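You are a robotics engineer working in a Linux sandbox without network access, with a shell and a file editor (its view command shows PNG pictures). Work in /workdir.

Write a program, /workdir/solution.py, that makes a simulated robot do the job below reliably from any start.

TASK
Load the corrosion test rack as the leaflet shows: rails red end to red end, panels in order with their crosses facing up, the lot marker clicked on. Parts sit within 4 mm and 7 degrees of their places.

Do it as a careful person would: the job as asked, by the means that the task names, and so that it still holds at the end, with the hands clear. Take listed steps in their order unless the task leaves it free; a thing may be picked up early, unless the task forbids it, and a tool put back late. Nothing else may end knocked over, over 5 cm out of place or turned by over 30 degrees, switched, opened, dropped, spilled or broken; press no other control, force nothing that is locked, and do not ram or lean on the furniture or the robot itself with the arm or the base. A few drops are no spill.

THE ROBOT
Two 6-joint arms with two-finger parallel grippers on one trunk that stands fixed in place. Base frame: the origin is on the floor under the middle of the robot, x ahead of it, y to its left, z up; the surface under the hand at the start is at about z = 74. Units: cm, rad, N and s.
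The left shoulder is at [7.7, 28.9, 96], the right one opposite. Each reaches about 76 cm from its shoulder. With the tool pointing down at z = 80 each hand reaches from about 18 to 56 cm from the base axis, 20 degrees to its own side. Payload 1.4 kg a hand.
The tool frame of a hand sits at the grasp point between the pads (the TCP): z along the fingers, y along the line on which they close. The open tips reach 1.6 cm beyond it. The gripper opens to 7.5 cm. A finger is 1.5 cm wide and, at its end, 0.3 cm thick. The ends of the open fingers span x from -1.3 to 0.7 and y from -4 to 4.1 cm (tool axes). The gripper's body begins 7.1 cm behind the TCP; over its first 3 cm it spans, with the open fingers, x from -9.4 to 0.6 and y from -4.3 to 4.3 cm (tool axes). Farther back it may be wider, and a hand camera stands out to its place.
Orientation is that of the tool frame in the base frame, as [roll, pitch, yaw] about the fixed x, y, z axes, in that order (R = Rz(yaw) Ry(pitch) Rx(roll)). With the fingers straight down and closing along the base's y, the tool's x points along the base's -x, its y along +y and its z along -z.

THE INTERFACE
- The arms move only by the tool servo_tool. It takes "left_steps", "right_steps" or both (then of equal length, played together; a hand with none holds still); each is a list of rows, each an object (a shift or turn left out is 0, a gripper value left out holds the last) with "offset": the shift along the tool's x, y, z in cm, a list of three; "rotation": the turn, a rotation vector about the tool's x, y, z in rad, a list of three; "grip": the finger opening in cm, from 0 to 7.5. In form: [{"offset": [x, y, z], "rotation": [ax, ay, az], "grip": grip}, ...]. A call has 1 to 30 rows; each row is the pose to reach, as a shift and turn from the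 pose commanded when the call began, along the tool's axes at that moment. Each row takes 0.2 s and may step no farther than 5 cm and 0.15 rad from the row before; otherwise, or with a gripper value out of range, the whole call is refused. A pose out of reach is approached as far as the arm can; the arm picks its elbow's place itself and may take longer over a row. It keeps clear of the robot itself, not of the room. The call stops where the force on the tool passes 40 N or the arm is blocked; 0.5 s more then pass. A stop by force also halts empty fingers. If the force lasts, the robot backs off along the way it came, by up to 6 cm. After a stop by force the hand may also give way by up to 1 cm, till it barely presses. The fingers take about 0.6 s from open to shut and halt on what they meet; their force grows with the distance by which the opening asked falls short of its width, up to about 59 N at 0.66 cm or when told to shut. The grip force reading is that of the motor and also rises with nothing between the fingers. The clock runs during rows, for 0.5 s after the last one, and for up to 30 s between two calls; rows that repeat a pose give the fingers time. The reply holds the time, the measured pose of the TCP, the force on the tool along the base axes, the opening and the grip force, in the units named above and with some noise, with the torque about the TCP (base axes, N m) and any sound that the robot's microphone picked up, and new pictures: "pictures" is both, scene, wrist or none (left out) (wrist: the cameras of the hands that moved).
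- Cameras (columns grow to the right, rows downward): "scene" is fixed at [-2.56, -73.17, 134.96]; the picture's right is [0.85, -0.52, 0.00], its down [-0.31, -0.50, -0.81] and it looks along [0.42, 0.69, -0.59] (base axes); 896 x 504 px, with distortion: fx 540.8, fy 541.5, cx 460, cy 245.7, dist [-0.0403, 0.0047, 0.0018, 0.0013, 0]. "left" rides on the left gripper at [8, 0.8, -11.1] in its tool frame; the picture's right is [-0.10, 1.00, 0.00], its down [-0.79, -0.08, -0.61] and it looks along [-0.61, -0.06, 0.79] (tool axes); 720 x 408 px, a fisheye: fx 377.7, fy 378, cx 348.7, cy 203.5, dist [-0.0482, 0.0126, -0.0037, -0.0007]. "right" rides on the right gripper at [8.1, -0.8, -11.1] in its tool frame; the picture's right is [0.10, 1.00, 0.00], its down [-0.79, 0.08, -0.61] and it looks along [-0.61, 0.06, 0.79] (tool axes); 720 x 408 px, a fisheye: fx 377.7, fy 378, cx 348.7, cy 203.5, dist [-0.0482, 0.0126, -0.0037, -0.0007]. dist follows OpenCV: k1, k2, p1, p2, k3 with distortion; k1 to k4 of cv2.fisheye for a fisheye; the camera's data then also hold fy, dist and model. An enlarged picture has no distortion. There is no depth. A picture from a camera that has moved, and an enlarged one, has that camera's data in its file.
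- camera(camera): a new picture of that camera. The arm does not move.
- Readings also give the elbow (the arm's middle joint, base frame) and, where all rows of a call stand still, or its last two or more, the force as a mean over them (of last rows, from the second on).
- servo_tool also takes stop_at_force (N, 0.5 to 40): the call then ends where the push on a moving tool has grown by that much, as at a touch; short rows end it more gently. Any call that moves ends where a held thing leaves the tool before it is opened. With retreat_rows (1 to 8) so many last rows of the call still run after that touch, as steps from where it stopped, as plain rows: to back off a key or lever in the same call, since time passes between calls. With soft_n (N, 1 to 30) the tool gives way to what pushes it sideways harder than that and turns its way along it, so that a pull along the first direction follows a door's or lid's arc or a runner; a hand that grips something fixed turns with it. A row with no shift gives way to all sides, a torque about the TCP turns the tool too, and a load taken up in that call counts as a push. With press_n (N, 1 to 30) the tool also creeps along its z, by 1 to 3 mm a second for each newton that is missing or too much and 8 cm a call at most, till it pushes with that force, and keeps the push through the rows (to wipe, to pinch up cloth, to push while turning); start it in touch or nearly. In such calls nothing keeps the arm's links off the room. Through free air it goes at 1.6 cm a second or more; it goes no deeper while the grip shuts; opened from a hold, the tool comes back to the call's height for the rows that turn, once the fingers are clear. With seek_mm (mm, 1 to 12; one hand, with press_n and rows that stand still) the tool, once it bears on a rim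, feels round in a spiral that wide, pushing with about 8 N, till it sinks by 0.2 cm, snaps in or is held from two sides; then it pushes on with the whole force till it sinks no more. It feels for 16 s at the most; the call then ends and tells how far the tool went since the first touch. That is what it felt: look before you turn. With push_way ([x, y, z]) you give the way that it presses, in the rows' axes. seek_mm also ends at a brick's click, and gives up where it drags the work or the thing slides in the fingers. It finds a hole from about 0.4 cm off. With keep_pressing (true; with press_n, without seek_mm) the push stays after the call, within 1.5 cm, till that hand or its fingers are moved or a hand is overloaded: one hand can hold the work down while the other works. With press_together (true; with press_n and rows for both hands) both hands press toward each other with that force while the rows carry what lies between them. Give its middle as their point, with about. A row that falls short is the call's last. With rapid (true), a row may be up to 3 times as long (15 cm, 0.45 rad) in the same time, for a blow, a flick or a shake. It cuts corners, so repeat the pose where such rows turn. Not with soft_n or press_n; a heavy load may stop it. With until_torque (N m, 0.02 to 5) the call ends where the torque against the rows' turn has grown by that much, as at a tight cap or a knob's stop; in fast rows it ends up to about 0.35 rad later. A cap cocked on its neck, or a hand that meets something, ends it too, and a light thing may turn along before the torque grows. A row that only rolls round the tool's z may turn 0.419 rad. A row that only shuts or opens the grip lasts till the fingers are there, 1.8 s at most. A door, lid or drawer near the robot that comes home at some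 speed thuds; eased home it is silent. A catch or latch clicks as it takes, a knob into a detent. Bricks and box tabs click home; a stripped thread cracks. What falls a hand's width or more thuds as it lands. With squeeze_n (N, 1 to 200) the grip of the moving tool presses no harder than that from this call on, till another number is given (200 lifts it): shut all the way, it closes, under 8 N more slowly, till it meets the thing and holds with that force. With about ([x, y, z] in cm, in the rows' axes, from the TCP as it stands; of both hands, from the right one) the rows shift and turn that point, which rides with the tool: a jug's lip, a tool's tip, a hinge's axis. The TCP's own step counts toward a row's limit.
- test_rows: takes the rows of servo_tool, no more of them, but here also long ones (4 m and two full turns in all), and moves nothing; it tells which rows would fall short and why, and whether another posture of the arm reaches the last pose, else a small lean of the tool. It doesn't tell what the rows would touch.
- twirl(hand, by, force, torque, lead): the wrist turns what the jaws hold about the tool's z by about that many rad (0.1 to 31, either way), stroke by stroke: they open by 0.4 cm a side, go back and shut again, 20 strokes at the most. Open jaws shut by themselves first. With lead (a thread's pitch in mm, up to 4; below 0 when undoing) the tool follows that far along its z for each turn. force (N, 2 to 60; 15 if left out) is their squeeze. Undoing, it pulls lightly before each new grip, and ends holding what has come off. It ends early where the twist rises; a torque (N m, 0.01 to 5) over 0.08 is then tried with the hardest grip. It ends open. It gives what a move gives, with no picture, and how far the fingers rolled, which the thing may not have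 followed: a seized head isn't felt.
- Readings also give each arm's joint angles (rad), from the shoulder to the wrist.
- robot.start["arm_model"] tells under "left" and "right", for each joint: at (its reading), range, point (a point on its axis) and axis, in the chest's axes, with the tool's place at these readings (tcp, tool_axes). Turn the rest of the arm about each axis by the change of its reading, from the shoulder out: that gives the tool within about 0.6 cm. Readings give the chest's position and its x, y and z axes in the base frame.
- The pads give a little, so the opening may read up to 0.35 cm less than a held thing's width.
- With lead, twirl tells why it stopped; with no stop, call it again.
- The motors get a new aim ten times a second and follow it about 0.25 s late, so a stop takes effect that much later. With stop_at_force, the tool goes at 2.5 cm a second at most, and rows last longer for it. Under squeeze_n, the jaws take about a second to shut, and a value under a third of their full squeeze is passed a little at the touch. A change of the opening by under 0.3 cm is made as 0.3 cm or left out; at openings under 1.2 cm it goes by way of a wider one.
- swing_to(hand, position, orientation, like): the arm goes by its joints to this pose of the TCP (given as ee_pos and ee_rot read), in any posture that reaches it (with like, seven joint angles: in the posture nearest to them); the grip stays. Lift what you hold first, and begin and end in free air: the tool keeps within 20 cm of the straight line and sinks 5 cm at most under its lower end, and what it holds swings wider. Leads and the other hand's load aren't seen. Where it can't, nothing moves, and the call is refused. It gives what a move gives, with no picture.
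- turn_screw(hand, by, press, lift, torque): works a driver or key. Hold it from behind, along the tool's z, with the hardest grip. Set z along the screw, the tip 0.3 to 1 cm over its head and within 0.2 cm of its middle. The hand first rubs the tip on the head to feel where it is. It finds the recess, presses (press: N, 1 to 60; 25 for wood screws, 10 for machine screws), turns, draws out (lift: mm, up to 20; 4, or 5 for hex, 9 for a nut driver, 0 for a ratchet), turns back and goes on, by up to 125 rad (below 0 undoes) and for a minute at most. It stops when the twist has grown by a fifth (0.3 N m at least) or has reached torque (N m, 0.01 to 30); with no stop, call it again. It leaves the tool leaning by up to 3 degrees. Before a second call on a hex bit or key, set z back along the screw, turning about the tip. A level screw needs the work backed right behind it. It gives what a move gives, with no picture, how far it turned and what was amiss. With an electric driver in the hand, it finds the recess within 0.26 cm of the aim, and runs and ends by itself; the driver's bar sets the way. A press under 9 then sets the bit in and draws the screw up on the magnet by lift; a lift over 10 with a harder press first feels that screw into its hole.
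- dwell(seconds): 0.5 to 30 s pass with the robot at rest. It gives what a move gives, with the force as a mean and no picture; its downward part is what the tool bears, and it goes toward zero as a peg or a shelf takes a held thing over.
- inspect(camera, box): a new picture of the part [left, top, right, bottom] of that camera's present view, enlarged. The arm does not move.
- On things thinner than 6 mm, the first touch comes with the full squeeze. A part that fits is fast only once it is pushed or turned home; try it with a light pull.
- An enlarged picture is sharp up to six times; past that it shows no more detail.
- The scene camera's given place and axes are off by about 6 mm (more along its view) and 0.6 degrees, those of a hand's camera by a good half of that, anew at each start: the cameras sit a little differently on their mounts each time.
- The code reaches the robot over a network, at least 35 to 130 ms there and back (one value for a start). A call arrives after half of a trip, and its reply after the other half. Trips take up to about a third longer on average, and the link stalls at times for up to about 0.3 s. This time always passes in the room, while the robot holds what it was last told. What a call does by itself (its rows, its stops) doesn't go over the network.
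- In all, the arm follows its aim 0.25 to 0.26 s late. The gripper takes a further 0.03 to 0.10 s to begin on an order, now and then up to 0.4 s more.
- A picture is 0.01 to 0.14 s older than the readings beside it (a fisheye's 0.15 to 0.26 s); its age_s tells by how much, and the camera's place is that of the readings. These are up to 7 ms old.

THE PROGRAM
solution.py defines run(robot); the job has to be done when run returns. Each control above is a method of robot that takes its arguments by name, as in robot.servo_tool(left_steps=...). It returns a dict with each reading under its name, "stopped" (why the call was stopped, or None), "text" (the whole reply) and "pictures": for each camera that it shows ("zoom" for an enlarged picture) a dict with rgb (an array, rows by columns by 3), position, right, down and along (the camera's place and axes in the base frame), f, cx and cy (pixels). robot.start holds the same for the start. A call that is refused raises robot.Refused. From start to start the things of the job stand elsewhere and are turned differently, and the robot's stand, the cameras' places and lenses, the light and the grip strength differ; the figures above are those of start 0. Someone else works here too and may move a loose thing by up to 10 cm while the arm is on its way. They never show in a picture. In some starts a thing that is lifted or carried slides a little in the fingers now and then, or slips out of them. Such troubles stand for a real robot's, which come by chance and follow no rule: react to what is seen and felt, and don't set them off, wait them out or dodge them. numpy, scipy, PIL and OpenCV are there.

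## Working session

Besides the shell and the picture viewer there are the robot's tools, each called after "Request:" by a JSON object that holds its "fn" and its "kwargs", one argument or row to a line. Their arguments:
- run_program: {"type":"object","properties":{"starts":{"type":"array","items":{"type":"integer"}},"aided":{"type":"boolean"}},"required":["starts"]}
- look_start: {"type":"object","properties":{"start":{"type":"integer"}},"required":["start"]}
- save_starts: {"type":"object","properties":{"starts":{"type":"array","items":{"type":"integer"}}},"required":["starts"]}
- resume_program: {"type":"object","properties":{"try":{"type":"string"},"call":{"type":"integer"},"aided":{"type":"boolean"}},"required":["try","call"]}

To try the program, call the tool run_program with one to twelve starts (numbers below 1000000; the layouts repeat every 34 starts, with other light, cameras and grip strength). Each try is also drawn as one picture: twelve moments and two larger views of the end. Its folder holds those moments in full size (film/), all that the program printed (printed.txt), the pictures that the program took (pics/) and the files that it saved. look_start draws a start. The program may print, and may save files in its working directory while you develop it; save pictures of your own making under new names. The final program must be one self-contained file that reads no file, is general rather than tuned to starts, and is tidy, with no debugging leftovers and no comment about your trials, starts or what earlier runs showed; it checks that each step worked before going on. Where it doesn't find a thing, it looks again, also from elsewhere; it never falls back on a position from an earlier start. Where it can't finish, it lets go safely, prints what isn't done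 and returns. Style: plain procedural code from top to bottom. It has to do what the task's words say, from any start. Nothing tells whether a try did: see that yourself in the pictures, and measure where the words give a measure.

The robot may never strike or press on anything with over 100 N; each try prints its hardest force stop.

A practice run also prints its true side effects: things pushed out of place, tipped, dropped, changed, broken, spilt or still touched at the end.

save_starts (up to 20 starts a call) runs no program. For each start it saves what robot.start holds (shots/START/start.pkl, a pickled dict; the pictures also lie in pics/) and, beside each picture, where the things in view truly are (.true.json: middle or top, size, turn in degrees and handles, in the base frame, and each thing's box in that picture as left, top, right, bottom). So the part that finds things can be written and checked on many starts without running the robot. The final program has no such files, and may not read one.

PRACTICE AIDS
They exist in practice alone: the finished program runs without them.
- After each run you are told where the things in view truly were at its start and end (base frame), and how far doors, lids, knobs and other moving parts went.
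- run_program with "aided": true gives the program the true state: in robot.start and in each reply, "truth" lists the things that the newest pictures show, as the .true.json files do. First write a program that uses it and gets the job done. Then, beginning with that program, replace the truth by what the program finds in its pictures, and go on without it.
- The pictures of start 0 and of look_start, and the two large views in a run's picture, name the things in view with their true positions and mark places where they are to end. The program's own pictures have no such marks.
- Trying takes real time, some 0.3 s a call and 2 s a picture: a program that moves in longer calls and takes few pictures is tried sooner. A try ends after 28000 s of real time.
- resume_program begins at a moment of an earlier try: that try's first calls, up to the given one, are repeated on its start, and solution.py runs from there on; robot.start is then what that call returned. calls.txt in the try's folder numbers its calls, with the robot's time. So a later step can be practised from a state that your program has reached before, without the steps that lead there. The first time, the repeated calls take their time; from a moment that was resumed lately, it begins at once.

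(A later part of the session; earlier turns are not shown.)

```bash
cd /workdir; cat src/70_plan.py
```

```text
# ---------------------------------------------------------------- choosing grasps

HOVER = 5.5  # how far from a grasp or a seat the straight approach begins
TIP = FINGER[0][0]
HANDOVER_COST, REGRASP_COST = 4.0, 3.0


def grasp_rows(kind):
    """Grasps as: the point gripped, the closing line, the approach, how far the tips pass the point, width and cost."""
    def fan(point, closing, first, second, tilts, depth, width, cost):
        return [(point, sign * closing, np.cos(t) * first + np.sin(t) * second, depth, width, cost + 0.6 * t * t * (kind != 'marker'))
                for t in np.radians(tilts) for sign in (1, -1)]

    rows = []
    if kind == 'base':
        for x in (-4, 0, 4):
            rows += fan((x, 0, 2.5), Y, -Z, X, (-30, -15, 0, 15, 30), 0.75, 6.55, 0.1 * abs(x))
    if kind == 'rail':
        for x in -8.47 + 2.897 * np.arange(7):
            rows += fan((x, 0, 1.95), Y, -Z, X, range(-45, 46, 15), 0.75, 0.8, 0.008 * x * x)
            for side in (1, -1):
                rows += fan((x - 0.3, 0, 1.5), Z, side * Y, X, (-20, 0, 20), 0.1, 3.0, 0.5 + 0.015 * x * x)
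    if kind == 'panel':
        for y in (-1.3, 0, 1.3):
            rows += fan((0, y, 6.4), X, -Z, Y, range(-60, 61, 15), 0.75, 0.3, 0.15 * abs(y))
            rows += fan((0, y, 1.1), X, Z, Y, (-45, 0, 45), 0.75, 0.3, 0.3)
        rows += fan((0, 0, 6.4), Y, -Z, X, range(-60, 61, 15), 0.75, 5.0, 0.7)
        for side in (1, -1):
            rows += fan((0, -1.4 * side, 2), X, side * Y, Z, (-30, 0, 30), 0.75, 0.3, 0.3)
            for z in (1.5, 3.75):
                rows += fan((0, 0, z), Y, side * X, Z, (0,), 0.05, 5.0, 1.2)
    if kind == 'marker':
        for depth in (0.35, 0.65):
            rows += fan((0, 0, 0.15), Y, -Z, X, [0, 15, 30, 38, 46, 54, 62, 75, 90, 105, 120, 135, 150], depth, 1.8, 0.65 - depth)
    return rows


def grasps_of(kind):
    def make():
        rows = grasp_rows(kind)
        poses = [from_axes(closing, way, point + (depth - TIP) * way) for point, closing, way, depth, _, _ in rows]
        return np.array(poses), np.array([row[4] for row in rows]), np.array([row[5] for row in rows])
    return cached(('grasps', kind), make)


def wide_opening(width):
    return min(7.5, width + 1.8)


def release_opening(width):
    return min(7.5, max(width + 0.65, 1.2))


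def way_out(pose):
    """The direction in which a thing leaves its place: along its slot, or straight up."""
    return np.where(pose[..., 2:3, 2] > 0.7, pose[..., :3, 2], Z)


def reach_costs(hand, name, poses, grasps, widths, opening):
    """For each pose of a thing and each grasp, the cost of the straight approach; infinite where it is not possible."""
    path = shifted((poses[:, None] @ grasps)[:, :, None], way_out(poses)[:, None, None] * np.array([[0], [2.5], [HOVER]]))
    joints, room = solve(hand, path)
    room, gaps = room.min(-1), np.full(room.shape[:2], -1.0)
    near = (room > -0.06) & (path[:, :, 0, 2, 2] < 0)
    room[~near] = -1
    if near.any():
        room[near] = solve(hand, reading_for(hand, path[near]))[1].min(-1)
    for width in set(widths):
        some = (room > 0.035) & (widths == width)
        if some.any():
            gaps[some] = box_gaps(*arm_balls(hand, joints[some], hand_balls(opening(width))), obstacles([name])).min(-1)
    return np.where(gaps > 0.02, 0.07 / np.maximum(room, 0.01) + 0.05 / (np.maximum(gaps, 0) + 0.08), np.inf)


def in_hand_view(points):
    """Whether points, given in the tool frame, show in the hand's camera beside the shut fingers."""
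    angle = np.arctan2(8 - points[..., 0], points[..., 2] + 11.1)
    return (angle > 0.17) & ((angle < 0.5) | (np.abs(points[..., 1]) > 2))


def blind_costs(kind, grasps):
    """What it costs that a grasp hides from the camera the corners that go in first, and what lies below them."""
    corners = {'rail': [(-10, 0, 0), (10, 0, 0)], 'panel': [(0, -2.5, 0), (0, 2.5, 0), (0, 0, 0)]}.get(kind)
    return sum(0.75 * ~in_hand_view(apply(inv(grasps), corners - below * Z)).any(1) for below in (0, 3)) if corners else 0


def pick_leans(thing):
    """Ways in which a resting thing may give as the fingers shut on it, each with its cost."""
    if thing['kind'] == 'rail':
        leans = np.array([0, -0.1, 0.1, -0.2, 0.2])
        return frame(turn=leans[:, None] * X), 7 * np.abs(leans)
    if thing['kind'] == 'marker' and abs(thing['pose'][2, 2]) > 0.7:
        return frame(turn=np.arange(8)[:, None] * np.pi / 4 * Z), np.zeros(8)
    return np.eye(4)[None], np.zeros(1)


def clear_on_board(name, poses, gap):
    """Which poses of a thing lie well on the board and clear of all that stands on it."""
    kind = kind_of(name)
    balls = part_balls(kind, np.eye(4))
    feet = [(x, y, 0) for x in (-11.43, 11.43) for y in (-2.42, 2.42)] if kind == 'base' else balls[:, :3]
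    standing = [(pose, half) for pose, half in obstacles([name]) if pose[2, 3] + half[2] > BOARD_Z + 0.3]
    on_board = (np.abs(apply(inv(THINGS['board']['pose']) @ poses, feet)[..., :2]) < np.array([16, 35]) - gap).all((1, 2))
    return on_board & (box_gaps(apply(poses, balls[:, :3]), balls[:, 3], standing) > gap)


def free_rests(name, count):
    """Poses in which a rail or the marker can be set down on the board."""
    turn, height = RESTS[kind_of(name)][0]
    tries = RANDOM.uniform((-15, -33, -np.pi), (12, 33, np.pi), (3000, 3))
    poses = THINGS['board']['pose'] @ frame(tries * (1, 1, 0), tries * Z) @ frame(height * Z, turn)
    near = np.minimum(*(norm(poses[:, :2, 3] - arm_axis(hand)[:2], axis=1) for hand in HANDS)) < 50
    return poses[near & clear_on_board(name, poses, 1.2 if name in RAILS else 2.5)][:count]


def seats_of(name):
    """The poses, in the frame of the base, in which a part is rightly placed."""
    if name in RAILS:
        taken = [(inv(THINGS['base']['pose']) @ THINGS[other]['pose'])[1, 3]
                 for other in RAILS if other != name and other in THINGS and THINGS[other]['seated']]
        return np.array([seat_pose(name, side) for side in (1, -1) if not any(y * side > 0 for y in taken)])
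    return seat_pose(name) @ frame(turn=np.arange(24 if name == 'marker' else 1)[:, None] * np.pi / 12 * Z)


def meeting_poses(kind):
    """Poses in which a part might be handed over."""
    def make():
        places = RANDOM.uniform((26, -14, 90), (46, 14, 104), (2500, 3))
        turns = Rotation.from_quat(RANDOM.normal(size=(2500, 4))).as_rotvec()
        return frame(places, turns) @ frame(-shape(kind)['points'].mean(0))
    return cached(('meetings', kind), make)


def meeting_room(hand, kind, grasps):
    tools = meeting_poses(kind)[:, None] @ grasps
    return np.minimum(solve(hand, tools)[1], solve(hand, tools @ frame(-HOVER * Z))[1]).T


def hand_gaps(grasps, widths, holder, holder_width):
    """The gap between the holding hand and another that comes in with each of the grasps."""
    held = hand_balls(release_opening(holder_width))
    gaps = np.zeros(len(grasps))
    for width in set(widths):
        balls = hand_balls(wide_opening(width))
        centres = apply(inv(holder) @ grasps[widths == width], balls[:, :3]).astype(np.float32)
        gaps[widths == width] = ball_gaps((centres, balls[:, 3]), (held[:, :3].astype(np.float32), held[:, 3]))
    return gaps


def handover_costs(giver, kind, holds, hold_widths):
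    """For each hold of the giver and each grasp of the other hand, the cost of a handover."""
    grasps, widths, _ = grasps_of(kind)
    taker = cached(('room', kind, OTHER[giver]), lambda: meeting_room(OTHER[giver], kind, grasps))
    chances = (meeting_room(giver, kind, holds) > 0.15).astype(np.float32) @ (taker > 0.15).astype(np.float32).T
    gaps = np.array([hand_gaps(grasps, widths, hold, width) for hold, width in zip(holds, hold_widths)])
    return np.where((chances > 0) & (gaps > 0.6), HANDOVER_COST + 3 / (chances + 1) + 1 / np.maximum(gaps, 0.6), np.inf)


def meeting_for(giver, name, grasp, width):
    """The best pose of a held part for handing it to the other hand, or None."""
    thing, taker = THINGS[name], OTHER[giver]
    hold, poses = inv(thing['hold']), meeting_poses(thing['kind'])
    for noise in (0.15, 0.08):
        room = np.minimum.reduce([solve(hand, poses @ tool @ frame(-back * Z))[1]
                                  for hand, tool in ((giver, hold), (taker, grasp)) for back in (0, HOVER)])
        best = poses[np.argsort(-room)[:20]]
        poses = moved(np.repeat(best, 15, 0), RANDOM.normal(size=(300, 6)) * noise * [15, 15, 15, 1, 1, 1])
    worth = []
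    for pose in best:
        (own_joints, own_room), (joints, room) = solve(giver, pose @ hold), solve(taker, pose @ grasp @ frame([[0, 0, 0], -HOVER * Z]))
        own, other = arm_balls(giver, own_joints, carried_balls(giver)), arm_balls(taker, joints, hand_balls(wide_opening(width)))
        gap = min(box_gaps(*own, obstacles()), box_gaps(*other, obstacles()).min(), ball_gaps(other, (own[0][-9:], own[1][-9:])).min(),
                  min(ball_gaps(own, (centres[-9:], other[1][-9:])) for centres in other[0]))
        worth.append(min(own_room, room.min(), 0.1 * (gap - 1.5)))
    return best[np.argmax(worth)] if max(worth) > 0.07 else None


def plan(name, goals):
    """The next step that brings a thing nearer to one of the goal poses.

    Works back from the goal: what each grasp of each hand still costs, with up to two changes of grip."""
    thing = THINGS[name]
    kind, holder = thing['kind'], thing['hand']
    grasps, widths, costs = grasps_of(kind)
    count = len(grasps)
    if holder:
        grasps, widths, costs = np.concatenate([grasps, [inv(thing['hold'])]]), np.append(widths, thing['width']), np.append(costs, 0)
    placing = {hand: reach_costs(hand, name, goals, grasps, widths, release_opening) + blind_costs(kind, grasps) for hand in HANDS}
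    left = {hand: placing[hand].min(0) for hand in HANDS}
    if holder:
        first = {hand: np.where((np.arange(count + 1) == count) & (hand == holder), 0, np.inf)[None] for hand in HANDS}
        options = [(left[holder][-1], 'place', goals[placing[holder][:, -1].argmin()], None)]
    else:
        leans, lean_costs = pick_leans(thing)
        first = {hand: reach_costs(hand, name, thing['pose'] @ leans, grasps, widths, wide_opening) + lean_costs[:, None] + costs
                 for hand in HANDS}
    rests, handing = None, None
    for changes in (1, 2):
        if min((first[hand] + left[hand]).min() for hand in HANDS) < 2 + changes * REGRASP_COST or kind == 'base':
            break
        after = dict(left)
        if kind != 'panel':
            if rests is None:
                rests = free_rests(name, 60)
                resting = {hand: reach_costs(hand, name, rests, grasps, widths, wide_opening) for hand in HANDS} if len(rests) else {}
            for hand in resting:
                onward = np.minimum(*((resting[next_hand] + costs + after[next_hand])[:, :count].min(1) for next_hand in HANDS))
                total = resting[hand] + onward[:, None] + REGRASP_COST
                left[hand] = np.minimum(left[hand], total.min(0))
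                if hand == holder:
                    options.append((total[:, -1].min(), 'rest', rests[total[:, -1].argmin()], None))
        if kind != 'marker' and min((first[hand] + left[hand]).min() for hand in HANDS) > 2 + changes * HANDOVER_COST:
            if handing is None:
                handing = {hand: cached(('handing', kind, hand), lambda: handover_costs(hand, kind, grasps[:count], widths[:count]))
                           for hand in HANDS}
                if holder:
                    handing = {hand: np.vstack([handing[hand], handover_costs(hand, kind, grasps[-1:], widths[-1:])]) for hand in HANDS}
            for hand in HANDS:
                total = handing[hand] + (costs + after[OTHER[hand]])[:count]
                left[hand] = np.minimum(left[hand], total.min(1))
                if hand == holder:
                    options += [(total[-1, k], 'hand over', grasps[k], widths[k]) for k in np.argsort(total[-1])[:6]]
    if not holder:
        hand = min(HANDS, key=lambda hand: (first[hand] + left[hand]).min())
        total = first[hand] + left[hand] + RANDOM.uniform(0, 0.05 + 0.4 * STATE['setbacks'], first[hand].shape)
        lean, k = np.unravel_index(total.argmin(), total.shape)
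        if np.isfinite(total[lean, k]):
            return dict(do='pick', hand=hand, grasp=grasps[k], lean=leans[lean], width=widths[k], cost=total[lean, k])
    for cost, action, pose, width in sorted(options, key=lambda option: option[0]) if holder else []:
        if np.isfinite(cost) and action != 'hand over':
            return dict(do=action, hand=holder, goal=pose, cost=cost)
        meeting = meeting_for(holder, name, pose, width) if np.isfinite(cost) else None
        if meeting is not None:
            return dict(do=action, hand=holder, goal=meeting, grasp=pose, width=width, cost=cost)
    raise Stuck('no way to bring the %s to its place' % name)


def steady_poses():
    """The nearest poses in which the base stands with all its feet on the board."""
    base = THINGS['base']['pose']
    flat = frame((*base[:2, 3], BOARD_Z), np.arctan2(base[1, 0], base[0, 0]) * Z)
    changes = RANDOM.uniform(-1, 1, (4000, 6)) * RANDOM.uniform(0, 1, (4000, 1)) * (10, 10, 0, 0, 0, 0.4)
    poses = moved(np.tile(flat, (4000, 1, 1)), changes[np.argsort(norm(changes * (1, 1, 1, 1, 1, 8), axis=1))])
    return poses[clear_on_board('base', poses, 0.5)][:5]


def base_is_steady():
    feet = apply(THINGS['base']['pose'], [(x, y, 0) for x in (-11.5, 11.5) for y in (-2.5, 2.5)])
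    return (np.abs(feet[:, 2] - ground(feet)) < 0.3).all() and THINGS['base']['pose'][2, 2] > 0.999


def vantage(hand, target, facing=Z):
    """A tool pose from which the hand's camera has a clear view of a point, best along a given normal, or None."""
    ways = unit(RANDOM.normal(size=(3000, 3)) * (1, 1, 0.5) + 1.5 * Z)
    distances = RANDOM.uniform(20, 45, 3000)
    sideways = unit(np.cross(ways, RANDOM.normal(size=(3000, 3))))
    cameras = frame(target + ways * distances[:, None])
    cameras[:, :3, :3] = np.stack([sideways, np.cross(sideways, ways), -ways], -1)
    tools = cameras @ frame(turn=-0.25 * X) @ inv(ARMS[hand]['mount'])
    joints, room = solve(hand, tools)
    costs = distances / 15 + 1.5 * (1 - np.abs(ways @ facing)) + 0.2 * np.abs(joints[:, 5]) + RANDOM.uniform(0, 0.3, 3000)
    fair = np.nonzero((room > 0.12) & (tools[:, 2, 3] > 88))[0]
    fair = fair[np.argsort(costs[fair])[:60]]
    if len(fair):
        bodies = list(THINGS.values()) + [dict(shape=shape('chest'), pose=np.eye(4))]
        fair = fair[(free_space(hand, joints[fair]) > 2.5) & (cast(target + 3 * Z, ways[fair], bodies)[0] > distances[fair])]
    return tools[fair[0]] if len(fair) else None
```

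```bash
cd /workdir; cat src/75_look.py src/80_job.py; cat dev/dbg.py dev/o1.py
```

```text
# ---------------------------------------------------------------- looking

def new_view(camera, picture=None):
    """A view, with the pose that its camera is expected to have."""
    picture = picture or STATE['robot'].camera(camera=camera)['pictures'][camera]
    if camera == 'scene':
        return make_view(camera, picture, STATE['scene']['pose'] if 'scene' in STATE else given_pose(picture))
    return make_view(camera, picture, tool_pose(camera) @ ARMS[camera]['mount'])


def calibrate(hand):
    """Finds how the camera truly sits on a hand, from where it shows the fingers."""
    doubt = doubt_of(0.25, 0.003)
    for opening in (2.5, 7.5):
        set_grip(hand, opening, 3)
        view = new_view(hand)
        fingers = [body for body in view['robot'] if body['name'] == hand + ' fingers']
        motion, found, _, left = fit([view], fingers, view['pose'][:3, 3], doubt)
        if found[0] > 0.4:
            ARMS[hand]['mount'], doubt = inv(motion @ tool_pose(hand)) @ view['pose'], 2 * left
        log('mount', hand, opening, found, ARMS[hand]['mount'][:3, 3])  #DBG
    ARMS[hand]['order'] = ARMS[hand]['read']
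    return dict(view, pose=tool_pose(hand) @ ARMS[hand]['mount'])


def locate(view):
    """Corrects a view by the things that stand still; a hand's view so tells where that hand truly is."""
    camera = view['camera']
    if camera == 'scene':
        doubt, pivot = doubt_of(0.05, 0.001) if 'scene' in STATE else doubt_of(0.8, 0.012), None
    else:
        doubt, pivot = reading_doubt(camera), tool_pose(camera)[:3, 3]
    for still, widening in ((None, 1), ([THINGS['board']], 2), (None, 9)):
        trial = dict(view, robot=[dict(body) for body in view['robot']])
        match = align_camera(trial, widening * doubt, pivot, still)
        log(' locate', camera, match, change_of(tool_pose(camera), trial['pose'] @ inv(ARMS[camera]['mount'])) * [1, 1, 1, 57, 57, 57] if camera in ARMS else '')  #DBG
        if match > 0.5:
            view.update(trial)
            if camera == 'scene':
                STATE['scene'] = view
            else:
                learn_error(camera, view['pose'] @ inv(ARMS[camera]['mount']))
            return True
    return False


def look(camera):
    view = new_view(camera)
    view['located'] = locate(view)
    snap('look', view)  #DBG
    return view


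def close_up(view, point, radius):
    """An enlarged view of a point, from a camera that has not moved since the given view; none if it is out of sight."""
    pixel = project(view, point[None])[0]
    if not inside(view, pixel, 10):
        return []
    half = np.clip(radius * view['focal'][0] / norm(point - view['pose'][:3, 3]), 55, 190)
    pixel = np.clip(pixel, half + 1, view['size'] - half - 1)
    picture = STATE['robot'].inspect(camera=view['camera'], box=[int(v) for v in (*pixel - half, *pixel + half)])['pictures']['zoom']
    zoom = make_view(view['camera'], picture, view['pose'] @ inv(view['given']) @ given_pose(picture))
    trial = dict(zoom, camera=None)
    match = align_camera(trial, doubt_of(0.12, 0.001), point)
    log(' zoom', view['camera'], match, (trial['pose'] @ inv(zoom['pose']) @ frame(point))[:3, 3] - point)  #DBG
    if match > 0.5:
        zoom['pose'] = trial['pose']
    snap('zoom', zoom)  #DBG
    return [zoom]


def middle_of(thing):
    return apply(thing['pose'], [thing['shape']['points'].mean(0)])[0]


def believe(views, thing, narrow, wide):
    """Takes on the better of two fits, each given as a share of edges, a count of points and a pose.

    Tells whether the thing is there, or None where the views show too little of it."""
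    edges, points, pose = wide if wide[0] > narrow[0] + 0.07 and wide[1] > 40 else narrow
    colours, count = paint_share(views, dict(thing, pose=pose))
    log('  match', thing['name'], 'edges', narrow[0], wide[0], points, 'colours', colours, count, change_of(thing['pose'], pose) * [1, 1, 1, 57, 57, 57])  #DBG
    if edges > 0.48 and (colours > 0.45 or count < 12):
        thing['pose'] = pose
        return True
    return False if points > 40 or (count > 20 and colours < 0.3) else None


def examine(name, views):
    """Refines the pose of a thing at rest, and tells whether it is still about there."""
    thing, fits = THINGS[name], []
    for shift, tilt in ((0.12, 0.003), (0.5, 0.03)):
        trial = dict(thing)
        fits.append((*adjust(views, trial, shift, shift / {'marker': 1.5, 'panel': 4}.get(thing['kind'], 10), tilt), trial['pose']))
    there = believe(views, thing, *fits)
    carry_along()
    return there


def between_pads(hold, grasp):
    """The nearest hold that the pads allow: a part can only slide and swing between them."""
    slip = hold @ grasp
    return frame(slip[:3, 3] * (1, 0, 1), turn_of(slip) * Y) @ inv(grasp)


def check_hold(name, views):
    """Refines how a part sits in the fingers, and tells whether it is still there."""
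    thing, fits = THINGS[name], []
    tool = tool_pose(thing['hand'])
    start = dict(thing, pose=tool @ between_pads(thing['hold'], thing['grasp']))
    for slide, swing in ((0.06, 0.01), (0.5, 0.15)):
        doubt = doubt_of(np.array([slide, 0.03, slide]), np.array([0.005, swing, 0.005]), tool)
        motion, found, counts, _ = fit(views, [start], apply(tool, [(0, 0, 1)])[0], doubt)
        fits.append((found[0] * min(1, counts[0] / 15), counts[0], motion @ start['pose']))
    there = believe(views, thing, *fits)
    thing['hold'] = inv(tool) @ thing['pose']
    log('  hold', name, change_of(np.eye(4), thing['hold'] @ thing['grasp']) * [1, 1, 1, 57, 57, 57])  #DBG
    return there


def park(hand):
    place, turn = {'left': ((20, 55, 98), 1.0), 'right': ((-7, -53, 99), -2.1)}[hand]
    goal = frame(place, turn * Z) @ frame(turn=np.pi * Y)
    if apart(tool_pose(hand), goal)[0] > 4:
        travel(hand, goal)


def look_at(point, facing=Z):
    """A view of a point from a free hand, if one can get there."""
    for hand in sorted(HANDS, key=lambda hand: norm(arm_axis(hand) - point)):
        goal = None if load_of(hand) else vantage(hand, point, facing)
        if goal is not None:
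            park(OTHER[hand])
            travel(hand, goal)
            return [look(hand)]
    return []


def spot_missing(views):
    views = [view for view in views if view.get('located', True)]
    spot_in_holders(views)
    for name in ('base',) + RAILS + ('marker',) + PANELS:
        if name not in THINGS and views:
            spot(name, views)
    carry_along()
    return [name for name in ('base', 'marker') + RAILS + PANELS if name not in THINGS]


def search(near=None):
    """Looks for the things that are missing, from ever more places."""
    board = THINGS['board']['pose']
    places = list(apply(board, [(0, -22, 0), (0, 22, 0), (0, 0, 0), (-14, -35, 0), (-14, 35, 0), (14, -25, 0), (14, 25, 0), (-16, 0, 0)]))
    if near is not None:
        places = [near] + sorted(places, key=lambda place: norm(place - near))
    for hand in HANDS:
        park(hand)
    scene = look('scene')
    missing = spot_missing([scene])
    for place in places:
        if not missing:
            return
        log('search', missing, place)  #DBG
        missing = spot_missing(look_at(place) + [scene])
    if missing:
        raise Stuck('cannot find: ' + ', '.join(missing))


def make_sure_of(name):
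    """Looks more closely until it is plain which way round a panel or the marker lies."""
    thing = THINGS[name]
    if not thing['sure'] and thing['kind'] in ('panel', 'marker'):
        views = close_up(STATE['scene'], middle_of(thing), 5)
        if views and not thing['hand']:
            examine(name, views)
        read_marks(views, thing)
        for _ in range(3):
            if not thing['sure']:
                views = look_at(middle_of(thing), thing['pose'][:3, 0])
                if views and examine(name, views):
                    read_marks(close_up(views[0], middle_of(thing), 4), thing)


def survey(robot):
    """Gets to know the arms and finds the board, the leaflet and the parts."""
    STATE.update(robot=robot, setbacks=0)
    for hand in HANDS:
        ARMS[hand] = dict(normal=np.eye(22), sum=np.zeros(22), model=np.zeros(22), fix=np.eye(4), rest=np.zeros(6))
    note(robot.start)
    for hand, arm in ARMS.items():
        arm['mount'] = inv(arm['read']) @ given_pose(robot.start['pictures'][hand])
    views = [new_view('scene', robot.start['pictures']['scene'])] + [calibrate(hand) for hand in HANDS]
    if not spot_board(views):
        raise Stuck('cannot find the board')
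    views = [view for view in views if locate(view)]
    spot_leaflet(views)
    if spot_missing(views):
        search()
    for name in PANELS + ('marker',):
        read_marks(views, THINGS[name])
    for hand in HANDS:
        park(hand)
    for name in PANELS + ('marker',):
        make_sure_of(name)


# ---------------------------------------------------------------- handling the parts

ENTRY = {'rail': RACK_TOP - RACK_FLOOR, 'panel': 1.72, 'marker': 1.0}  # how deep a part goes in


def raised(pose, height):
    return shifted(pose, height * way_out(pose))


def carry_to(name, pose, step=1.5, **options):
    return move_line(THINGS[name]['hand'], pose @ inv(THINGS[name]['hold']), step, **options)


def close_on(hand, name, grasp, width):
    """Shuts the fingers on a thing, which lines up with their pads."""
    thing = THINGS[name]
    hold = between_pads(inv(tool_pose(hand)) @ thing['pose'], grasp)
    log('closing', name, change_of(np.eye(4), inv(tool_pose(hand)) @ thing['pose'] @ grasp) * [1, 1, 1, 57, 57, 57])  #DBG
    set_grip(hand, 0, 6)
    if not width - 0.45 < ARMS[hand]['opening'] < width + 0.2:
        raise Stuck('the fingers missed the ' + name)
    thing.update(hand=hand, width=width, seated=False, grasp=grasp, hold=hold)
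    carry_along()


def let_go(hand, way):
    name = load_of(hand)
    set_grip(hand, release_opening(THINGS[name]['width']), 4)
    THINGS[name]['hand'] = None
    for height in (2.5, HOVER - 2.5):
        move_line(hand, shifted(tool_pose(hand), height * way), 0.8)


def lose(name):
    """Forgets a thing that is not where it should be, and has the search begin there."""
    STATE['lost at'] = middle_of(THINGS.pop(name)) * (1, 1, 0) + BOARD_Z * Z
    raise Stuck('the %s is not where it was' % name)


def pick(name, hand, grasp, lean, width):
    thing = THINGS[name]
    planned = thing['pose']

    def tool_at(height):
        return shifted(thing['pose'] @ lean @ grasp, height * way_out(planned))

    set_grip(hand, wide_opening(width))
    travel(hand, tool_at(HOVER))
    for height in (2.5, 0, None):
        view = look(hand)
        if examine(name, [view]) is False:
            if height == 2.5:
                lose(name)
        if height == 2.5:
            read_marks([view], thing)
        distance, angle = apart(planned, thing['pose'])
        if distance > 1 or angle > 0.25:
            raise Stuck('the %s lies otherwise than thought' % name)
        if height == 2.5:
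            move_line(hand, tool_at(height), 0.7, share=0.4)
        elif height == 0 and not feel_along(hand, [tool_at(0)]):
            raise Stuck('the hand met something above the ' + name)
    if apart(tool_pose(hand), tool_at(0))[0] > 0.12:
        move_line(hand, tool_at(0))
    close_on(hand, name, lean @ grasp if thing['kind'] == 'marker' else grasp, width)
    move_line(hand, shifted(tool_pose(hand), HOVER * way_out(planned)), 0.6)
    if check_hold(name, [look(hand)]) is False:
        lose(name)


def rail_way(seat, hold, hand):
    """A rail has little play along its length: one end goes in first and slides up to the wall, then the other follows."""
    ways = []
    for end in (1, -1):
        corner = frame((10 * end, 0, 0.6))
        tilted = [frame((x * end, 0, z)) @ corner @ frame(turn=tilt * end * Y) @ inv(corner) for x, z, tilt in
                  ((-0.3, 2.25, 0.06), (-0.3, 1.25, 0.06), (0.27, 1.25, 0.06), (0.25, 1.25, 0), (0.2, 1.0, 0), (0.03, 0.7, 0), (0, -0.05, 0))]
        ways.append(np.array(tilted))
    return max(ways, key=lambda way: solve(hand, seat @ way @ inv(hold))[1].min())


def insert(name, hand, goal):
    thing = THINGS[name]
    kind, seat = thing['kind'], inv(THINGS['base']['pose']) @ goal
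    if kind == 'rail':
        way = rail_way(goal, thing['hold'], hand)
    else:
        way = frame(np.outer([ENTRY[kind] + 0.4, -0.05], Z))

    def target(offset):
        return THINGS['base']['pose'] @ seat @ offset

    travel(hand, raised(goal, HOVER) @ inv(thing['hold']))
    for stage in range(6):
        views = [look(hand)] + (close_up(STATE['scene'], middle_of(thing) - 2 * Z, 11) if stage == 1 else [])
        if check_hold(name, views) is False:
            lose(name)
        if examine('base', views) is False:
            lose('base')
        miss = inv(target(way[0])) @ thing['pose']
        corners = thing['shape']['points'][thing['shape']['points'][:, 2] < thing['shape']['points'][:, 2].min() + 0.01]
        error = norm((apply(miss, corners) - corners)[:, :2], axis=1).max()
        log('stage', stage, miss[:3, 3], turn_of(miss) * 57, 'error', error)  #DBG
        if stage >= 2 and error < 0.07 + 0.02 * (stage - 2):
            break
        for height in ((1.2,), (0.7, 0.35, 0), (0.7, 0.35, 0))[min(stage, 2)]:
            carry_to(name, raised(target(way[0]), height), 0.7, share=0.4)
    feel_along(hand, [target(offset) @ inv(thing['hold']) for offset in way[1:]])
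    if kind == 'marker':
        for depth in (0.5, 1.0, 1.5):
            reply = carry_to(name, target(frame(-depth * Z)), 0.15, share=0)
            log('PRESS', reply['text'])  #DBG
            if 'click' in reply['text']:
                break
        carry_to(name, target(np.eye(4)), 0.3, share=0)
    views = [look(hand)]
    check_hold(name, views)
    examine('base', views)
    miss = inv(target(np.eye(4))) @ thing['pose']
    log('inserted', miss[:3, 3], turn_of(miss) * 57)  #DBG
    if miss[2, 3] > 0.35:
        carry_to(name, raised(thing['pose'], 3), 0.5)
        raise Stuck('the %s did not go in' % name)
    thing.update(seated=True, seat=seat)
    let_go(hand, way_out(goal))
    check_seat(name, [look(hand)])


def check_seat(name, views):
    thing = THINGS[name]
    examine('base', views)
    motion, found, counts, _ = fit(views, [thing], middle_of(thing), doubt_of(0.12, 0.03 if thing['kind'] != 'rail' else 0.01))
    miss = inv(thing['pose']) @ motion @ thing['pose']
    log('seat check', name, found, counts, miss[:3, 3], turn_of(miss) * 57)  #DBG


def set_down(name, hand, goal):
    thing = THINGS[name]
    travel(hand, raised(goal, HOVER if name != 'base' else 2) @ inv(thing['hold']))
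    for height in (1.0, -0.05):
        if check_hold(name, [look(hand)]) is False:
            lose(name)
        carry_to(name, raised(goal, height), 0.4, share=0.3 * (height > 0))
    let_go(hand, Z)
    thing['pose'] = goal
    if examine(name, [look(hand)]) is False:
        lose(name)


def hand_over(name, giver, meeting, grasp, width):
    thing, taker = THINGS[name], OTHER[giver]
    travel(giver, meeting @ inv(thing['hold']))
    if check_hold(name, [look(giver)]) is False:
        lose(name)
    set_grip(taker, wide_opening(width))
    travel(taker, thing['pose'] @ grasp @ frame(-HOVER * Z))
    for back in (2.5, 0, 0):
        view = new_view(taker)
        held = [thing] + [body for body in view['robot'] if body['name'] == giver + ' fingers']
        match = align_camera(view, 2 * reading_doubt(taker), tool_pose(taker)[:3, 3], held)
        log(' meet', match, change_of(tool_pose(taker), view['pose'] @ inv(ARMS[taker]['mount'])) * [1, 1, 1, 57, 57, 57])  #DBG
        snap('meet', view)  #DBG
        if match > 0.3:
            learn_error(taker, view['pose'] @ inv(ARMS[taker]['mount']), 0)
        if not feel_along(taker, [thing['pose'] @ grasp @ frame(-back * Z)]):
            raise Stuck('the hands met too early')
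    old_width = thing['width']
    close_on(taker, name, grasp, width)
    set_grip(giver, wide_opening(old_width), 4)
    move_line(giver, tool_pose(giver) @ frame(-HOVER * Z), 0.8)
    park(giver)
    if check_hold(name, [look(taker)]) is False:
        lose(name)


def back_off():
    """After a setback: hands that hold nothing open, and those that are low rise clear."""
    for hand, arm in ARMS.items():
        if not load_of(hand) and arm['opening'] < 1.1:
            set_grip(hand, 1.5)
        if free_space(hand, solve(hand, tool_pose(hand))[0][None])[0] < 1.5:
            move_line(hand, shifted(tool_pose(hand), 4 * Z), 0.7, stop_at_force=20)


def take_step(name):
    """Does the next step towards having a part in its seat, or the base steady."""
    if len(THINGS.keys() - {'leaflet'}) < 11:
        search(STATE.get('lost at'))
    if not THINGS[name]['hand'] and not base_is_steady():
        name = 'base'
    make_sure_of(name)
    step = plan(name, steady_poses() if name == 'base' else THINGS['base']['pose'] @ seats_of(name))
    log('STEP', name, step['do'], step['hand'], step['cost'], step.get('width'), step['grasp'][:3, 2:].T.ravel() if 'grasp' in step else '')  #DBG
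    park(OTHER[step['hand']])
    if step['do'] == 'pick':
        pick(name, step['hand'], step['grasp'], step['lean'], step['width'])
    elif step['do'] == 'hand over':
        hand_over(name, step['hand'], step['goal'], step['grasp'], step['width'])
    elif step['do'] == 'rest' or name == 'base':
        set_down(name, step['hand'], step['goal'])
    else:
        insert(name, step['hand'], step['goal'])


def run(robot):
    survey(robot)
    report()  #DBG
    for name in ORDER:
        STATE['setbacks'] = 0
        while not (name in THINGS and THINGS[name]['seated']):
            try:
                take_step(name)
            except Stuck as reason:
                log('SETBACK', reason)  #DBG
                print('setback', name, reason)  #DBG
                STATE['setbacks'] += 1
                back_off()
                if STATE['setbacks'] > 3:
                    print('Not done:', name, reason)
                    return
    for hand in HANDS:
        park(hand)
    report()  #DBG
import pickle as _pk, time as _tm
np.set_printoptions(precision=2, suppress=True, linewidth=200)
_LOG = {}
def log(*a, reply=None):
    if 'f' not in _LOG: _LOG['f'] = open('log.txt', 'a'); _LOG['n'] = 0
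    if reply is not None:
        _LOG['t'] = reply.get('time', _LOG.get('t', 0))
        extra = [l for l in reply.get('text', '').split('\n') if l.split(':')[0].replace('left_', '').replace('right_', '') not in ('time', 'ee_pos', 'ee_rot', 'wrist_force', 'wrist_torque', 'opening', 'gripper_force', 'joint angles', 'elbow', 'chest position', 'chest axes', 'mean force', '') and 'joints allow' not in l]
        if extra: a = a + ('TEXT', ' | '.join(extra)[:400])
    print('%6.1f' % _LOG.get('t', 0), *[round(float(x), 2) if isinstance(x, (float, np.floating)) else x for x in a], file=_LOG['f'], flush=True)
def snap(tag, view):
    _LOG['n'] = _LOG.get('n', 0) + 1
    im = view['rgb'][:, :, ::-1].copy()
    st = RANDOM.bit_generator.state
    for movers, col in (([t for t in THINGS.values() if not t['hand']], (0, 255, 0)), ([t for t in THINGS.values() if t['hand']], (255, 0, 255))):
        if movers:
            for u in project(view, visible_edges(view, movers)[0]): cv2.circle(im, (int(u[0] * 16 + .5), int(u[1] * 16 + .5)), 8, col, -1, cv2.LINE_AA, 4)
    cv2.imwrite('s%03d.jpg' % _LOG['n'], im)
    strip = lambda d: {k: v for k, v in d.items() if k not in ('shape', 'smooth', 'maps', 'colours', 'robot', 'rgb')}
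    _pk.dump(dict(arms=ARMS, things={n: strip(t) for n, t in THINGS.items()}, view=strip(view), png=cv2.imencode('.png', view['rgb'])[1]), open('s%03d.pkl' % _LOG['n'], 'wb'))
    log(' snap', _LOG['n'], tag, view['camera'], 'cpu', _tm.process_time(), 'wall', _tm.time() - _LOG.setdefault('w', _tm.time()))
def report():
    for n, t in THINGS.items(): log('THING', n, middle_of(t), turn_of(t['pose']) * 57.3, t['sure'], t['votes'])
ORDER=('marker',)
```

```bash
cd /workdir; cat lg sn; cat dev/ed.py dev/ld.py; ls runs/013_start4; grep -n -A60 'STEP marker place' runs/013_start4/log.txt | cut -c1-230 | grep -v 'snap\|locate' | head -70
```

```text
#!/bin/bash
# lg run pattern
grep -h "${2:-STEP\|SET\|inserted\|seat check\|TEXT\|closing}" /workdir/runs/$1*/log.txt | cut -c1-${3:-150}
#!/usr/bin/env python3
import sys,glob,cv2,os
sys.path.insert(0,'/workdir/dev')
import numpy as np
d=glob.glob('/workdir/runs/%s*'%sys.argv[1])[0];ims=[]
for n in sys.argv[2:]:
    im=cv2.imread('%s/s%03d.jpg'%(d,int(n)));s=408/im.shape[0];im=cv2.resize(im,None,fx=s,fy=s,interpolation=cv2.INTER_AREA)[:,:720]
    im=np.pad(im,((0,408-im.shape[0]),(0,720-im.shape[1]),(0,0)));cv2.putText(im,n,(5,20),0,.7,(0,0,255),2);ims.append(im)
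if len(ims)%2 and len(ims)>1:ims.append(0*ims[0])
if os.path.exists('/workdir/my/m.png'):os.remove('/workdir/my/m.png')
cv2.imwrite('/workdir/my/m.png',np.vstack([np.hstack(ims[k:k+2]) for k in range(0,len(ims),2)]))
def sub(f,a,b):
    f='/workdir/src/'+[n for n in __import__('os').listdir('/workdir/src') if n.startswith(f)][0]
    s=open(f).read();assert s.count(a)==1,(f,s.count(a),a);open(f,'w').write(s.replace(a,b))
def func(f,name,new):
    import re
    f='/workdir/src/'+[n for n in __import__('os').listdir('/workdir/src') if n.startswith(f)][0]
    s=open(f).read();m=re.search(r'^def %s\(.*?(?=^\S|\Z)'%name,s[:0]+s,re.S|re.M)
    a=m.start();m2=re.search(r'^\S',s[a+4:][s[a+4:].index('\n'):],re.M)
    b=a+4+s[a+4:].index('\n')+m2.start() if m2 else len(s)
    open(f,'w').write(s[:a]+(new.strip('\n')+('\n\n\n' if m2 else '\n') if new else '')+s[b:])
exec(open('/workdir/dev/lib.py').read())
def load_snap(run,n):
    d=pickle.load(open(glob.glob(f'/workdir/runs/{run}*/s{n:03d}.pkl')[0],'rb'))
    ARMS.clear();ARMS.update(d['arms']);THINGS.clear();STATE['setbacks']=0
    for k,t in d['things'].items():THINGS[k]=dict(t,shape=shape(t['kind']))
    v=d['view'];v['rgb']=cv2.imdecode(d['png'],1);v.update(smooth=cv2.GaussianBlur(v['rgb'].astype(np.float32),(0,0),.7),maps={},robot=robot_bodies())
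    return v
calls.txt
film
film.png
log.txt
pics
printed.txt
s001.jpg
s001.pkl
s002.jpg
s002.pkl
s003.jpg
s003.pkl
s004.jpg
s004.pkl
s005.jpg
s005.pkl
s006.jpg
s006.pkl
s007.jpg
s007.pkl
s008.jpg
s008.pkl
s009.jpg
s009.pkl
s010.jpg
s010.pkl
s011.jpg
s011.pkl
s012.jpg
s012.pkl
s013.jpg
s013.pkl
s014.jpg
s014.pkl
s015.jpg
s015.pkl
s016.jpg
s016.pkl
s017.jpg
s017.pkl
s018.jpg
s018.pkl
s019.jpg
s019.pkl
s020.jpg
s020.pkl
s021.jpg
s021.pkl
s022.jpg
s022.pkl
s023.jpg
s023.pkl
s024.jpg
s024.pkl
s025.jpg
s025.pkl
s026.jpg
s026.pkl
s027.jpg
s027.pkl
s028.jpg
s028.pkl
s029.jpg
s029.pkl
s030.jpg
s030.pkl
s031.jpg
s031.pkl
s032.jpg
s032.pkl
s033.jpg
s033.pkl
s034.jpg
s034.pkl
solution.py
142:  86.5 STEP marker place right 0.33 None 
143-  93.5   servo right 28  F [ 1.1 -0.6 -1.4] op 1.66 lag [ 0.03 -0.03 -0.1   0.03  0.1   0.03]
144-  95.9   servo right 8  F [-0.4 -2.   0.9] op 1.66 lag [-0.02  0.   -0.14 -0.17  0.25  0.04]
147-  95.9   match marker edges 0.6 0.63 70 colours 0.96 51 [ 0.   -0.01 -0.    0.06  0.02  0.  ]
148-  95.9   hold marker [ 0.06 -0.01  0.08 -0.01 -0.1  -0.01]
149-  95.9   match base edges 0.7 0.71 71 colours 1.0 7 [ 0.03  0.01 -0.   -0.   -0.    0.05]
150-  95.9 stage 0 [-0.03  0.06  4.15] [ 0.56 -0.19 -0.06] error 0.08
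151-  98.2   servo right 5  F [ 0.2 -0.2  1.5] op 1.66 lag [ 0.04 -0.04 -0.08 -0.31 -0.07 -0.16]
154-  98.2  zoom scene 0.76 [ 0.13 -0.04 -0.03]
156-  98.2   match marker edges 0.58 0.63 70 colours 0.96 51 [ 0.   -0.01 -0.01  0.07  0.03  0.  ]
157-  98.2   hold marker [ 0.06 -0.01  0.09 -0.01 -0.18 -0.02]
158-  98.2   match base edges 0.79 0.8 253 colours 1.0 52 [-0.02  0.   -0.01  0.04 -0.03  0.  ]
159-  98.2 stage 1 [-0.02  0.08  1.15] [-0.01 -0.32 -0.02] error 0.08
160- 100.2   servo right 1  F [-0.5 -0.9  2.1] op 1.66 lag [-0.02  0.02 -0.03 -0.34  0.01  0.02]
161- 101.2   servo right 1  F [0.5 0.1 0.2] op 1.66 lag [ 0.02 -0.05  0.02  0.01  0.23  0.13]
162- 102.2   servo right 1  F [0.7 0.6 1.4] op 1.66 lag [ 0.03 -0.01  0.01  0.01  0.23  0.13]
165- 102.2   match marker edges 0.58 0.63 71 colours 0.96 51 [ 0.   -0.   -0.01  0.06  0.02 -0.  ]
166- 102.2   hold marker [ 0.06 -0.01  0.1  -0.02 -0.23 -0.02]
167- 102.2   match base edges 0.73 0.74 75 colours 1.0 5 [ 0.02 -0.01  0.   -0.01 -0.   -0.03]
168- 102.2 stage 2 [-0.03  0.03 -0.  ] [-0.23  0.02  0.17] error 0.04
169- 103.9   servo right 2  F [-1.1 -0.2  1.3] op 1.66 lag [ 0.03 -0.02  0.08  0.02  0.17  0.03]
170- 105.2   servo right 2  F [-0.8  1.2  1.6] op 1.66 lag [ 0.05  0.   -0.05 -0.01  0.32  0.01]
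171- 106.4   servo right 2  F [-1.8  0.7 13.4] op 1.66 lag [ 0.05 -0.05  0.35 -0.11  0.29  0.03]
172- 107.8   servo right 3  F [-1.5  1.5 22.9] op 1.66 lag [ 0.07 -0.02  0.85 -0.91 -0.02  0.17]
173- 107.8 PRESS time: 107.8
174-left_ee_pos: [18.93, 54.15, 98.07]
175-left_ee_rot: [-3.115, -0.05, -2.1]
176-left_wrist_force: [0.2, 1.1, 0.0]
177-left_wrist_torque: [-0.01, 0.04, -0.02]
178-left_opening: 7.49
179-left_gripper_force: 0.0
180-left_joint angles: [-1.087, 0.22, 0.0, 1.587, 1.386, 1.546, -0.045]
181-left_elbow: [9.6, 36.9, 121.79]
182-right_ee_pos: [36.47, -30.18, 80.64]
183-right_ee_rot: [3.105, -0.807, -1.291]
184-right_wrist_force: [-1.5, 1.5, 22.9]
185-right_wrist_torque: [2.78, 0.69, -0.19]
186-right_opening: 1.66
187-right_gripper_force: 51.9
188-right_joint angles: [0.492, 0.658, 0.0, 2.119, 0.63, 2.342, -1.234]
189-right_elbow: [21.99, -21.42, 116.91]
190-right joints allow a turn about the tool's z of: [3.491, -0.698]
191-chest position: [-0.04, 0.03, 95.99]
192-chest axes: [[1.0, 0.0, 0.0003], [0.0, 1.0, -0.0002], [-0.0003, 0.0002, 1.0]]
193- 109.5   servo right 4  F [-3.6  3.1 29.4] op 1.66 lag [-0.16 -0.17  1.13 -1.45  0.6   0.07]
194- 109.5 PRESS time: 109.5
195-left_ee_pos: [18.93, 54.15, 98.07]
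196-left_ee_rot: [-3.115, -0.05, -2.1]
197-left_wrist_force: [0.4, 0.5, -0.2]
198-left_wrist_torque: [0.02, 0.05, 0.0]
199-left_opening: 7.49
200-left_gripper_force: 0.1
201-left_joint angles: [-1.087, 0.22, 0.0, 1.587, 1.386, 1.546, -0.045]
202-left_elbow: [9.6, 36.9, 121.79]
--
246: 115.4 STEP marker place right 0.36 None 
247- 116.8   servo right 2  F [-0.5  0.8 -1.7] op 1.66 lag [-0.07 -0.04 -0.59  0.44  0.34 -0.15] TEXT stops so far: 1, the hardest at 43 N
250- 116.8   match marker edges 0.61 0.59 71 colours 0.96 51 [-0.01  0.   -0.    0.04  0.01  0.01]
251- 116.8   hold marker [ 0.05 -0.    0.11 -0.   -0.3  -0.02]
252- 116.8   match base edges 0.74 0.74 77 colours 1.0 8 [ 0.   -0.04  0.    0.   -0.   -0.11]
253- 116.8 stage 0 [-0.01 -0.07  3.28] [-0.12  0.74 -0.2 ] error 0.08
254- 118.9   servo right 4  F [0.1 0.9 0.7] op 1.66 lag [-0.07 -0.07 -0.44  0.82  0.25 -0.25] TEXT stops so far: 1, the hardest at 43 N
257- 118.9  zoom scene 0.73 [ 0.12 -0.03 -0.02]
259- 118.9   match marker edges 0.56 0.61 72 colours 0.96 51 [ 0.01 -0.   -0.01  0.06  0.02 -0.01]
260- 118.9   hold marker [ 0.05 -0.01  0.11 -0.01 -0.37 -0.02]
261- 118.9   match base edges 0.79 0.8 273 colours 1.0 54 [-0.03 -0.01 -0.01  0.02 -0.02  0.09]
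262- 118.9 stage 1 [ 0.08 -0.09  0.76] [-0.08  0.85 -0.3 ] error 0.11
263- 120.8   servo right 1  F [-1.9 -1.7  1.5] op 1.66 lag [-0.06 -0.02 -0.26  0.25  0.39  0.07] TEXT stops so far: 1, the hardest at 43 N
264- 121.8   servo right 1  F [0.3 0.3 1.3] op 1.66 lag [-0.06  0.01 -0.19  0.05  0.25  0.04] TEXT stops so far: 1, the hardest at 43 N
265- 122.9   servo right 1  F [ 0.1 -0.4  1. ] op 1.66 lag [-0.02 -0.04 -0.15  0.22  0.05 -0.06] TEXT stops so far: 1, the hardest at 43 N
```

```bash
cd /workdir; grep -A14 PRESS runs/013_start2/log.txt | head -60 | cut -c1-300; cat runs/013_start2/printed.txt | head -20; ls runs/013_start2 | grep -v '^s0'
```

```text
 105.3 PRESS time: 105.3
left_ee_pos: [21.23, 54.85, 98.65]
left_ee_rot: [3.138, 0.015, -2.162]
left_wrist_force: [-0.1, -0.1, -0.4]
left_wrist_torque: [0.03, -0.02, -0.03]
left_opening: 7.5
left_gripper_force: 0.0
left_joint angles: [-1.014, 0.227, 0.0, 1.543, 1.356, 1.573, -0.035]
left_elbow: [10.18, 36.82, 121.71]
right_ee_pos: [42.13, -30.21, 80.6]
right_ee_rot: [-3.122, -0.681, -1.311]
right_wrist_force: [-1.7, -0.8, 6.3]
right_wrist_torque: [0.1, 0.06, 0.0]
right_opening: 1.69
right_gripper_force: 50.3
--
 106.9 PRESS time: 106.9
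left_ee_pos: [21.23, 54.85, 98.65]
left_ee_rot: [3.138, 0.015, -2.162]
left_wrist_force: [0.0, 1.0, -0.2]
left_wrist_torque: [0.02, 0.0, 0.0]
left_opening: 7.5
left_gripper_force: 0.1
left_joint angles: [-1.014, 0.227, 0.0, 1.543, 1.356, 1.573, -0.035]
left_elbow: [10.18, 36.82, 121.71]
right_ee_pos: [42.22, -30.35, 80.46]
right_ee_rot: [-3.121, -0.705, -1.309]
right_wrist_force: [-1.1, 2.5, 9.0]
right_wrist_torque: [0.08, 0.13, 0.05]
right_opening: 1.69
right_gripper_force: 50.2
--
 108.5 PRESS time: 108.5
left_ee_pos: [21.23, 54.85, 98.65]
left_ee_rot: [3.138, 0.015, -2.162]
left_wrist_force: [-0.6, 0.3, -1.1]
left_wrist_torque: [0.02, -0.02, -0.02]
left_opening: 7.5
left_gripper_force: 0.0
left_joint angles: [-1.014, 0.227, 0.0, 1.543, 1.356, 1.573, -0.035]
left_elbow: [10.18, 36.82, 121.71]
right_ee_pos: [42.3, -30.57, 80.38]
right_ee_rot: [-3.117, -0.728, -1.311]
right_wrist_force: [-1.0, 3.7, 11.1]
right_wrist_torque: [0.09, 0.08, 0.0]
right_opening: 1.69
right_gripper_force: 50.5
calls.txt
film
film.png
log.txt
pics
printed.txt
solution.py
```

```bash
cd /workdir; grep -n 'snap\|STEP\|marks marker\|inserted\|stage' runs/013_start4/log.txt | cut -c1-120 | sed -n 1,70p; grep -n 'sound\|click' -r runs/*/log.txt | head -5; cat runs/013_start4/calls.txt | tail -5
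```

```text
51:   7.3    marks marker [None, None]
52:   7.3    marks marker [None, None]
53:   7.3    marks marker [None, None]
57:  30.7  snap 1 zoom scene cpu 14.88 wall -0.0
59:  30.7    marks marker [0.31, 0.005]
72:  30.7 STEP marker pick right 4.44 1.8 [ 1.    0.   -0.   -1.11  0.    0.15]
76:  37.2  snap 2 look right cpu 15.84 wall 8.87
78:  37.2    marks marker [0.185, 0.002]
81:  39.6  snap 3 look right cpu 16.1 wall 12.66
89:  47.2  snap 4 look right cpu 16.41 wall 21.41
95:  52.4  snap 5 look right cpu 16.73 wall 31.37
98:  52.4 STEP marker rest right 3.94 None 
101:  57.0  snap 6 look right cpu 17.55 wall 41.86
106:  60.6  snap 7 look right cpu 17.79 wall 49.24
114:  67.3  snap 8 look right cpu 18.0 wall 59.58
116:  67.3 STEP marker pick right 0.79 1.8 [ 0.72  0.   -0.69 -0.58  0.    0.71]
120:  71.5  snap 9 look right cpu 18.41 wall 65.34
122:  71.5    marks marker [None, None]
125:  73.7  snap 10 look right cpu 18.65 wall 68.43
133:  81.3  snap 11 look right cpu 18.95 wall 78.34
139:  86.5  snap 12 look right cpu 19.17 wall 93.14
142:  86.5 STEP marker place right 0.33 None 
146:  95.9  snap 13 look right cpu 19.68 wall 110.88
150:  95.9 stage 0 [-0.03  0.06  4.15] [ 0.56 -0.19 -0.06] error 0.08
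153:  98.2  snap 14 look right cpu 19.97 wall 117.22
155:  98.2  snap 15 zoom scene cpu 20.2 wall 119.08
159:  98.2 stage 1 [-0.02  0.08  1.15] [-0.01 -0.32 -0.02] error 0.08
164: 102.2  snap 16 look right cpu 20.59 wall 126.75
168: 102.2 stage 2 [-0.03  0.03 -0.  ] [-0.23  0.02  0.17] error 0.04
239: 112.5  snap 17 look right cpu 20.97 wall 159.62
243: 112.5 inserted [ 0.   -0.    0.75] [-0.75 -1.81  0.57]
246: 115.4 STEP marker place right 0.36 None 
249: 116.8  snap 18 look right cpu 21.42 wall 169.82
253: 116.8 stage 0 [-0.01 -0.07  3.28] [-0.12  0.74 -0.2 ] error 0.08
256: 118.9  snap 19 look right cpu 21.76 wall 174.55
258: 118.9  snap 20 zoom scene cpu 21.99 wall 176.23
262: 118.9 stage 1 [ 0.08 -0.09  0.76] [-0.08  0.85 -0.3 ] error 0.11
267: 122.9  snap 21 look right cpu 22.37 wall 184.73
271: 122.9 stage 2 [ 0.07 -0.03 -0.14] [ 0.07  0.29 -0.05] error 0.07
276: 126.8  snap 22 look right cpu 22.7 wall 192.91
280: 126.8 stage 3 [ 0.03 -0.04 -0.03] [ 0.07  0.15 -0.1 ] error 0.05
353: 137.2  snap 23 look right cpu 23.06 wall 225.19
357: 137.2 inserted [-0.01  0.03  0.79] [-0.31 -1.95  0.67]
360: 140.1 STEP marker place right 0.38 None 
363: 141.4  snap 24 look right cpu 23.5 wall 234.28
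367: 141.4 stage 0 [ 0.02 -0.11  3.19] [-0.22  0.28 -0.11] error 0.11
370: 143.5  snap 25 look right cpu 23.81 wall 238.47
372: 143.5  snap 26 zoom scene cpu 24.01 wall 239.89
376: 143.5 stage 1 [ 0.06 -0.06  0.77] [-0.16  0.34 -0.28] error 0.09
381: 147.4  snap 27 look right cpu 24.4 wall 247.14
385: 147.4 stage 2 [ 0.1  -0.02 -0.09] [-0.08  0.3   0.1 ] error 0.1
390: 151.2  snap 28 look right cpu 24.73 wall 255.21
394: 151.2 stage 3 [ 0.04  0.02 -0.06] [ 0.1   0.15 -0.52] error 0.05
467: 161.8  snap 29 look right cpu 25.08 wall 284.23
471: 161.8 inserted [-0.01  0.02  0.95] [-0.67 -2.58  0.67]
474: 164.7 STEP marker place right 0.41 None 
477: 166.1  snap 30 look right cpu 25.51 wall 294.62
481: 166.1 stage 0 [-0.01 -0.1   3.23] [-0.11  0.69 -0.35] error 0.11
484: 168.2  snap 31 look right cpu 25.84 wall 299.51
486: 168.2  snap 32 zoom scene cpu 26.07 wall 301.09
490: 168.2 stage 1 [ 0.06 -0.08  0.77] [-0.05  0.83 -0.47] error 0.1
495: 172.2  snap 33 look right cpu 26.47 wall 311.69
499: 172.2 stage 2 [ 0.07 -0.   -0.15] [ 0.21  0.53 -0.23] error 0.07
572: 183.0  snap 34 look right cpu 26.81 wall 338.2
576: 183.0 inserted [-0.01 -0.16  1.1 ] [-0.19 -3.17  0.49]
125 179.7 s servo_tool
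126 181.2 s servo_tool
127 183.0 s servo_tool
128 183.1 s camera
129 185.8 s servo_tool
```

```bash
cd /workdir; ./sn 013_start4 1 2 9 16 17 26
```

```text
(no output)
```

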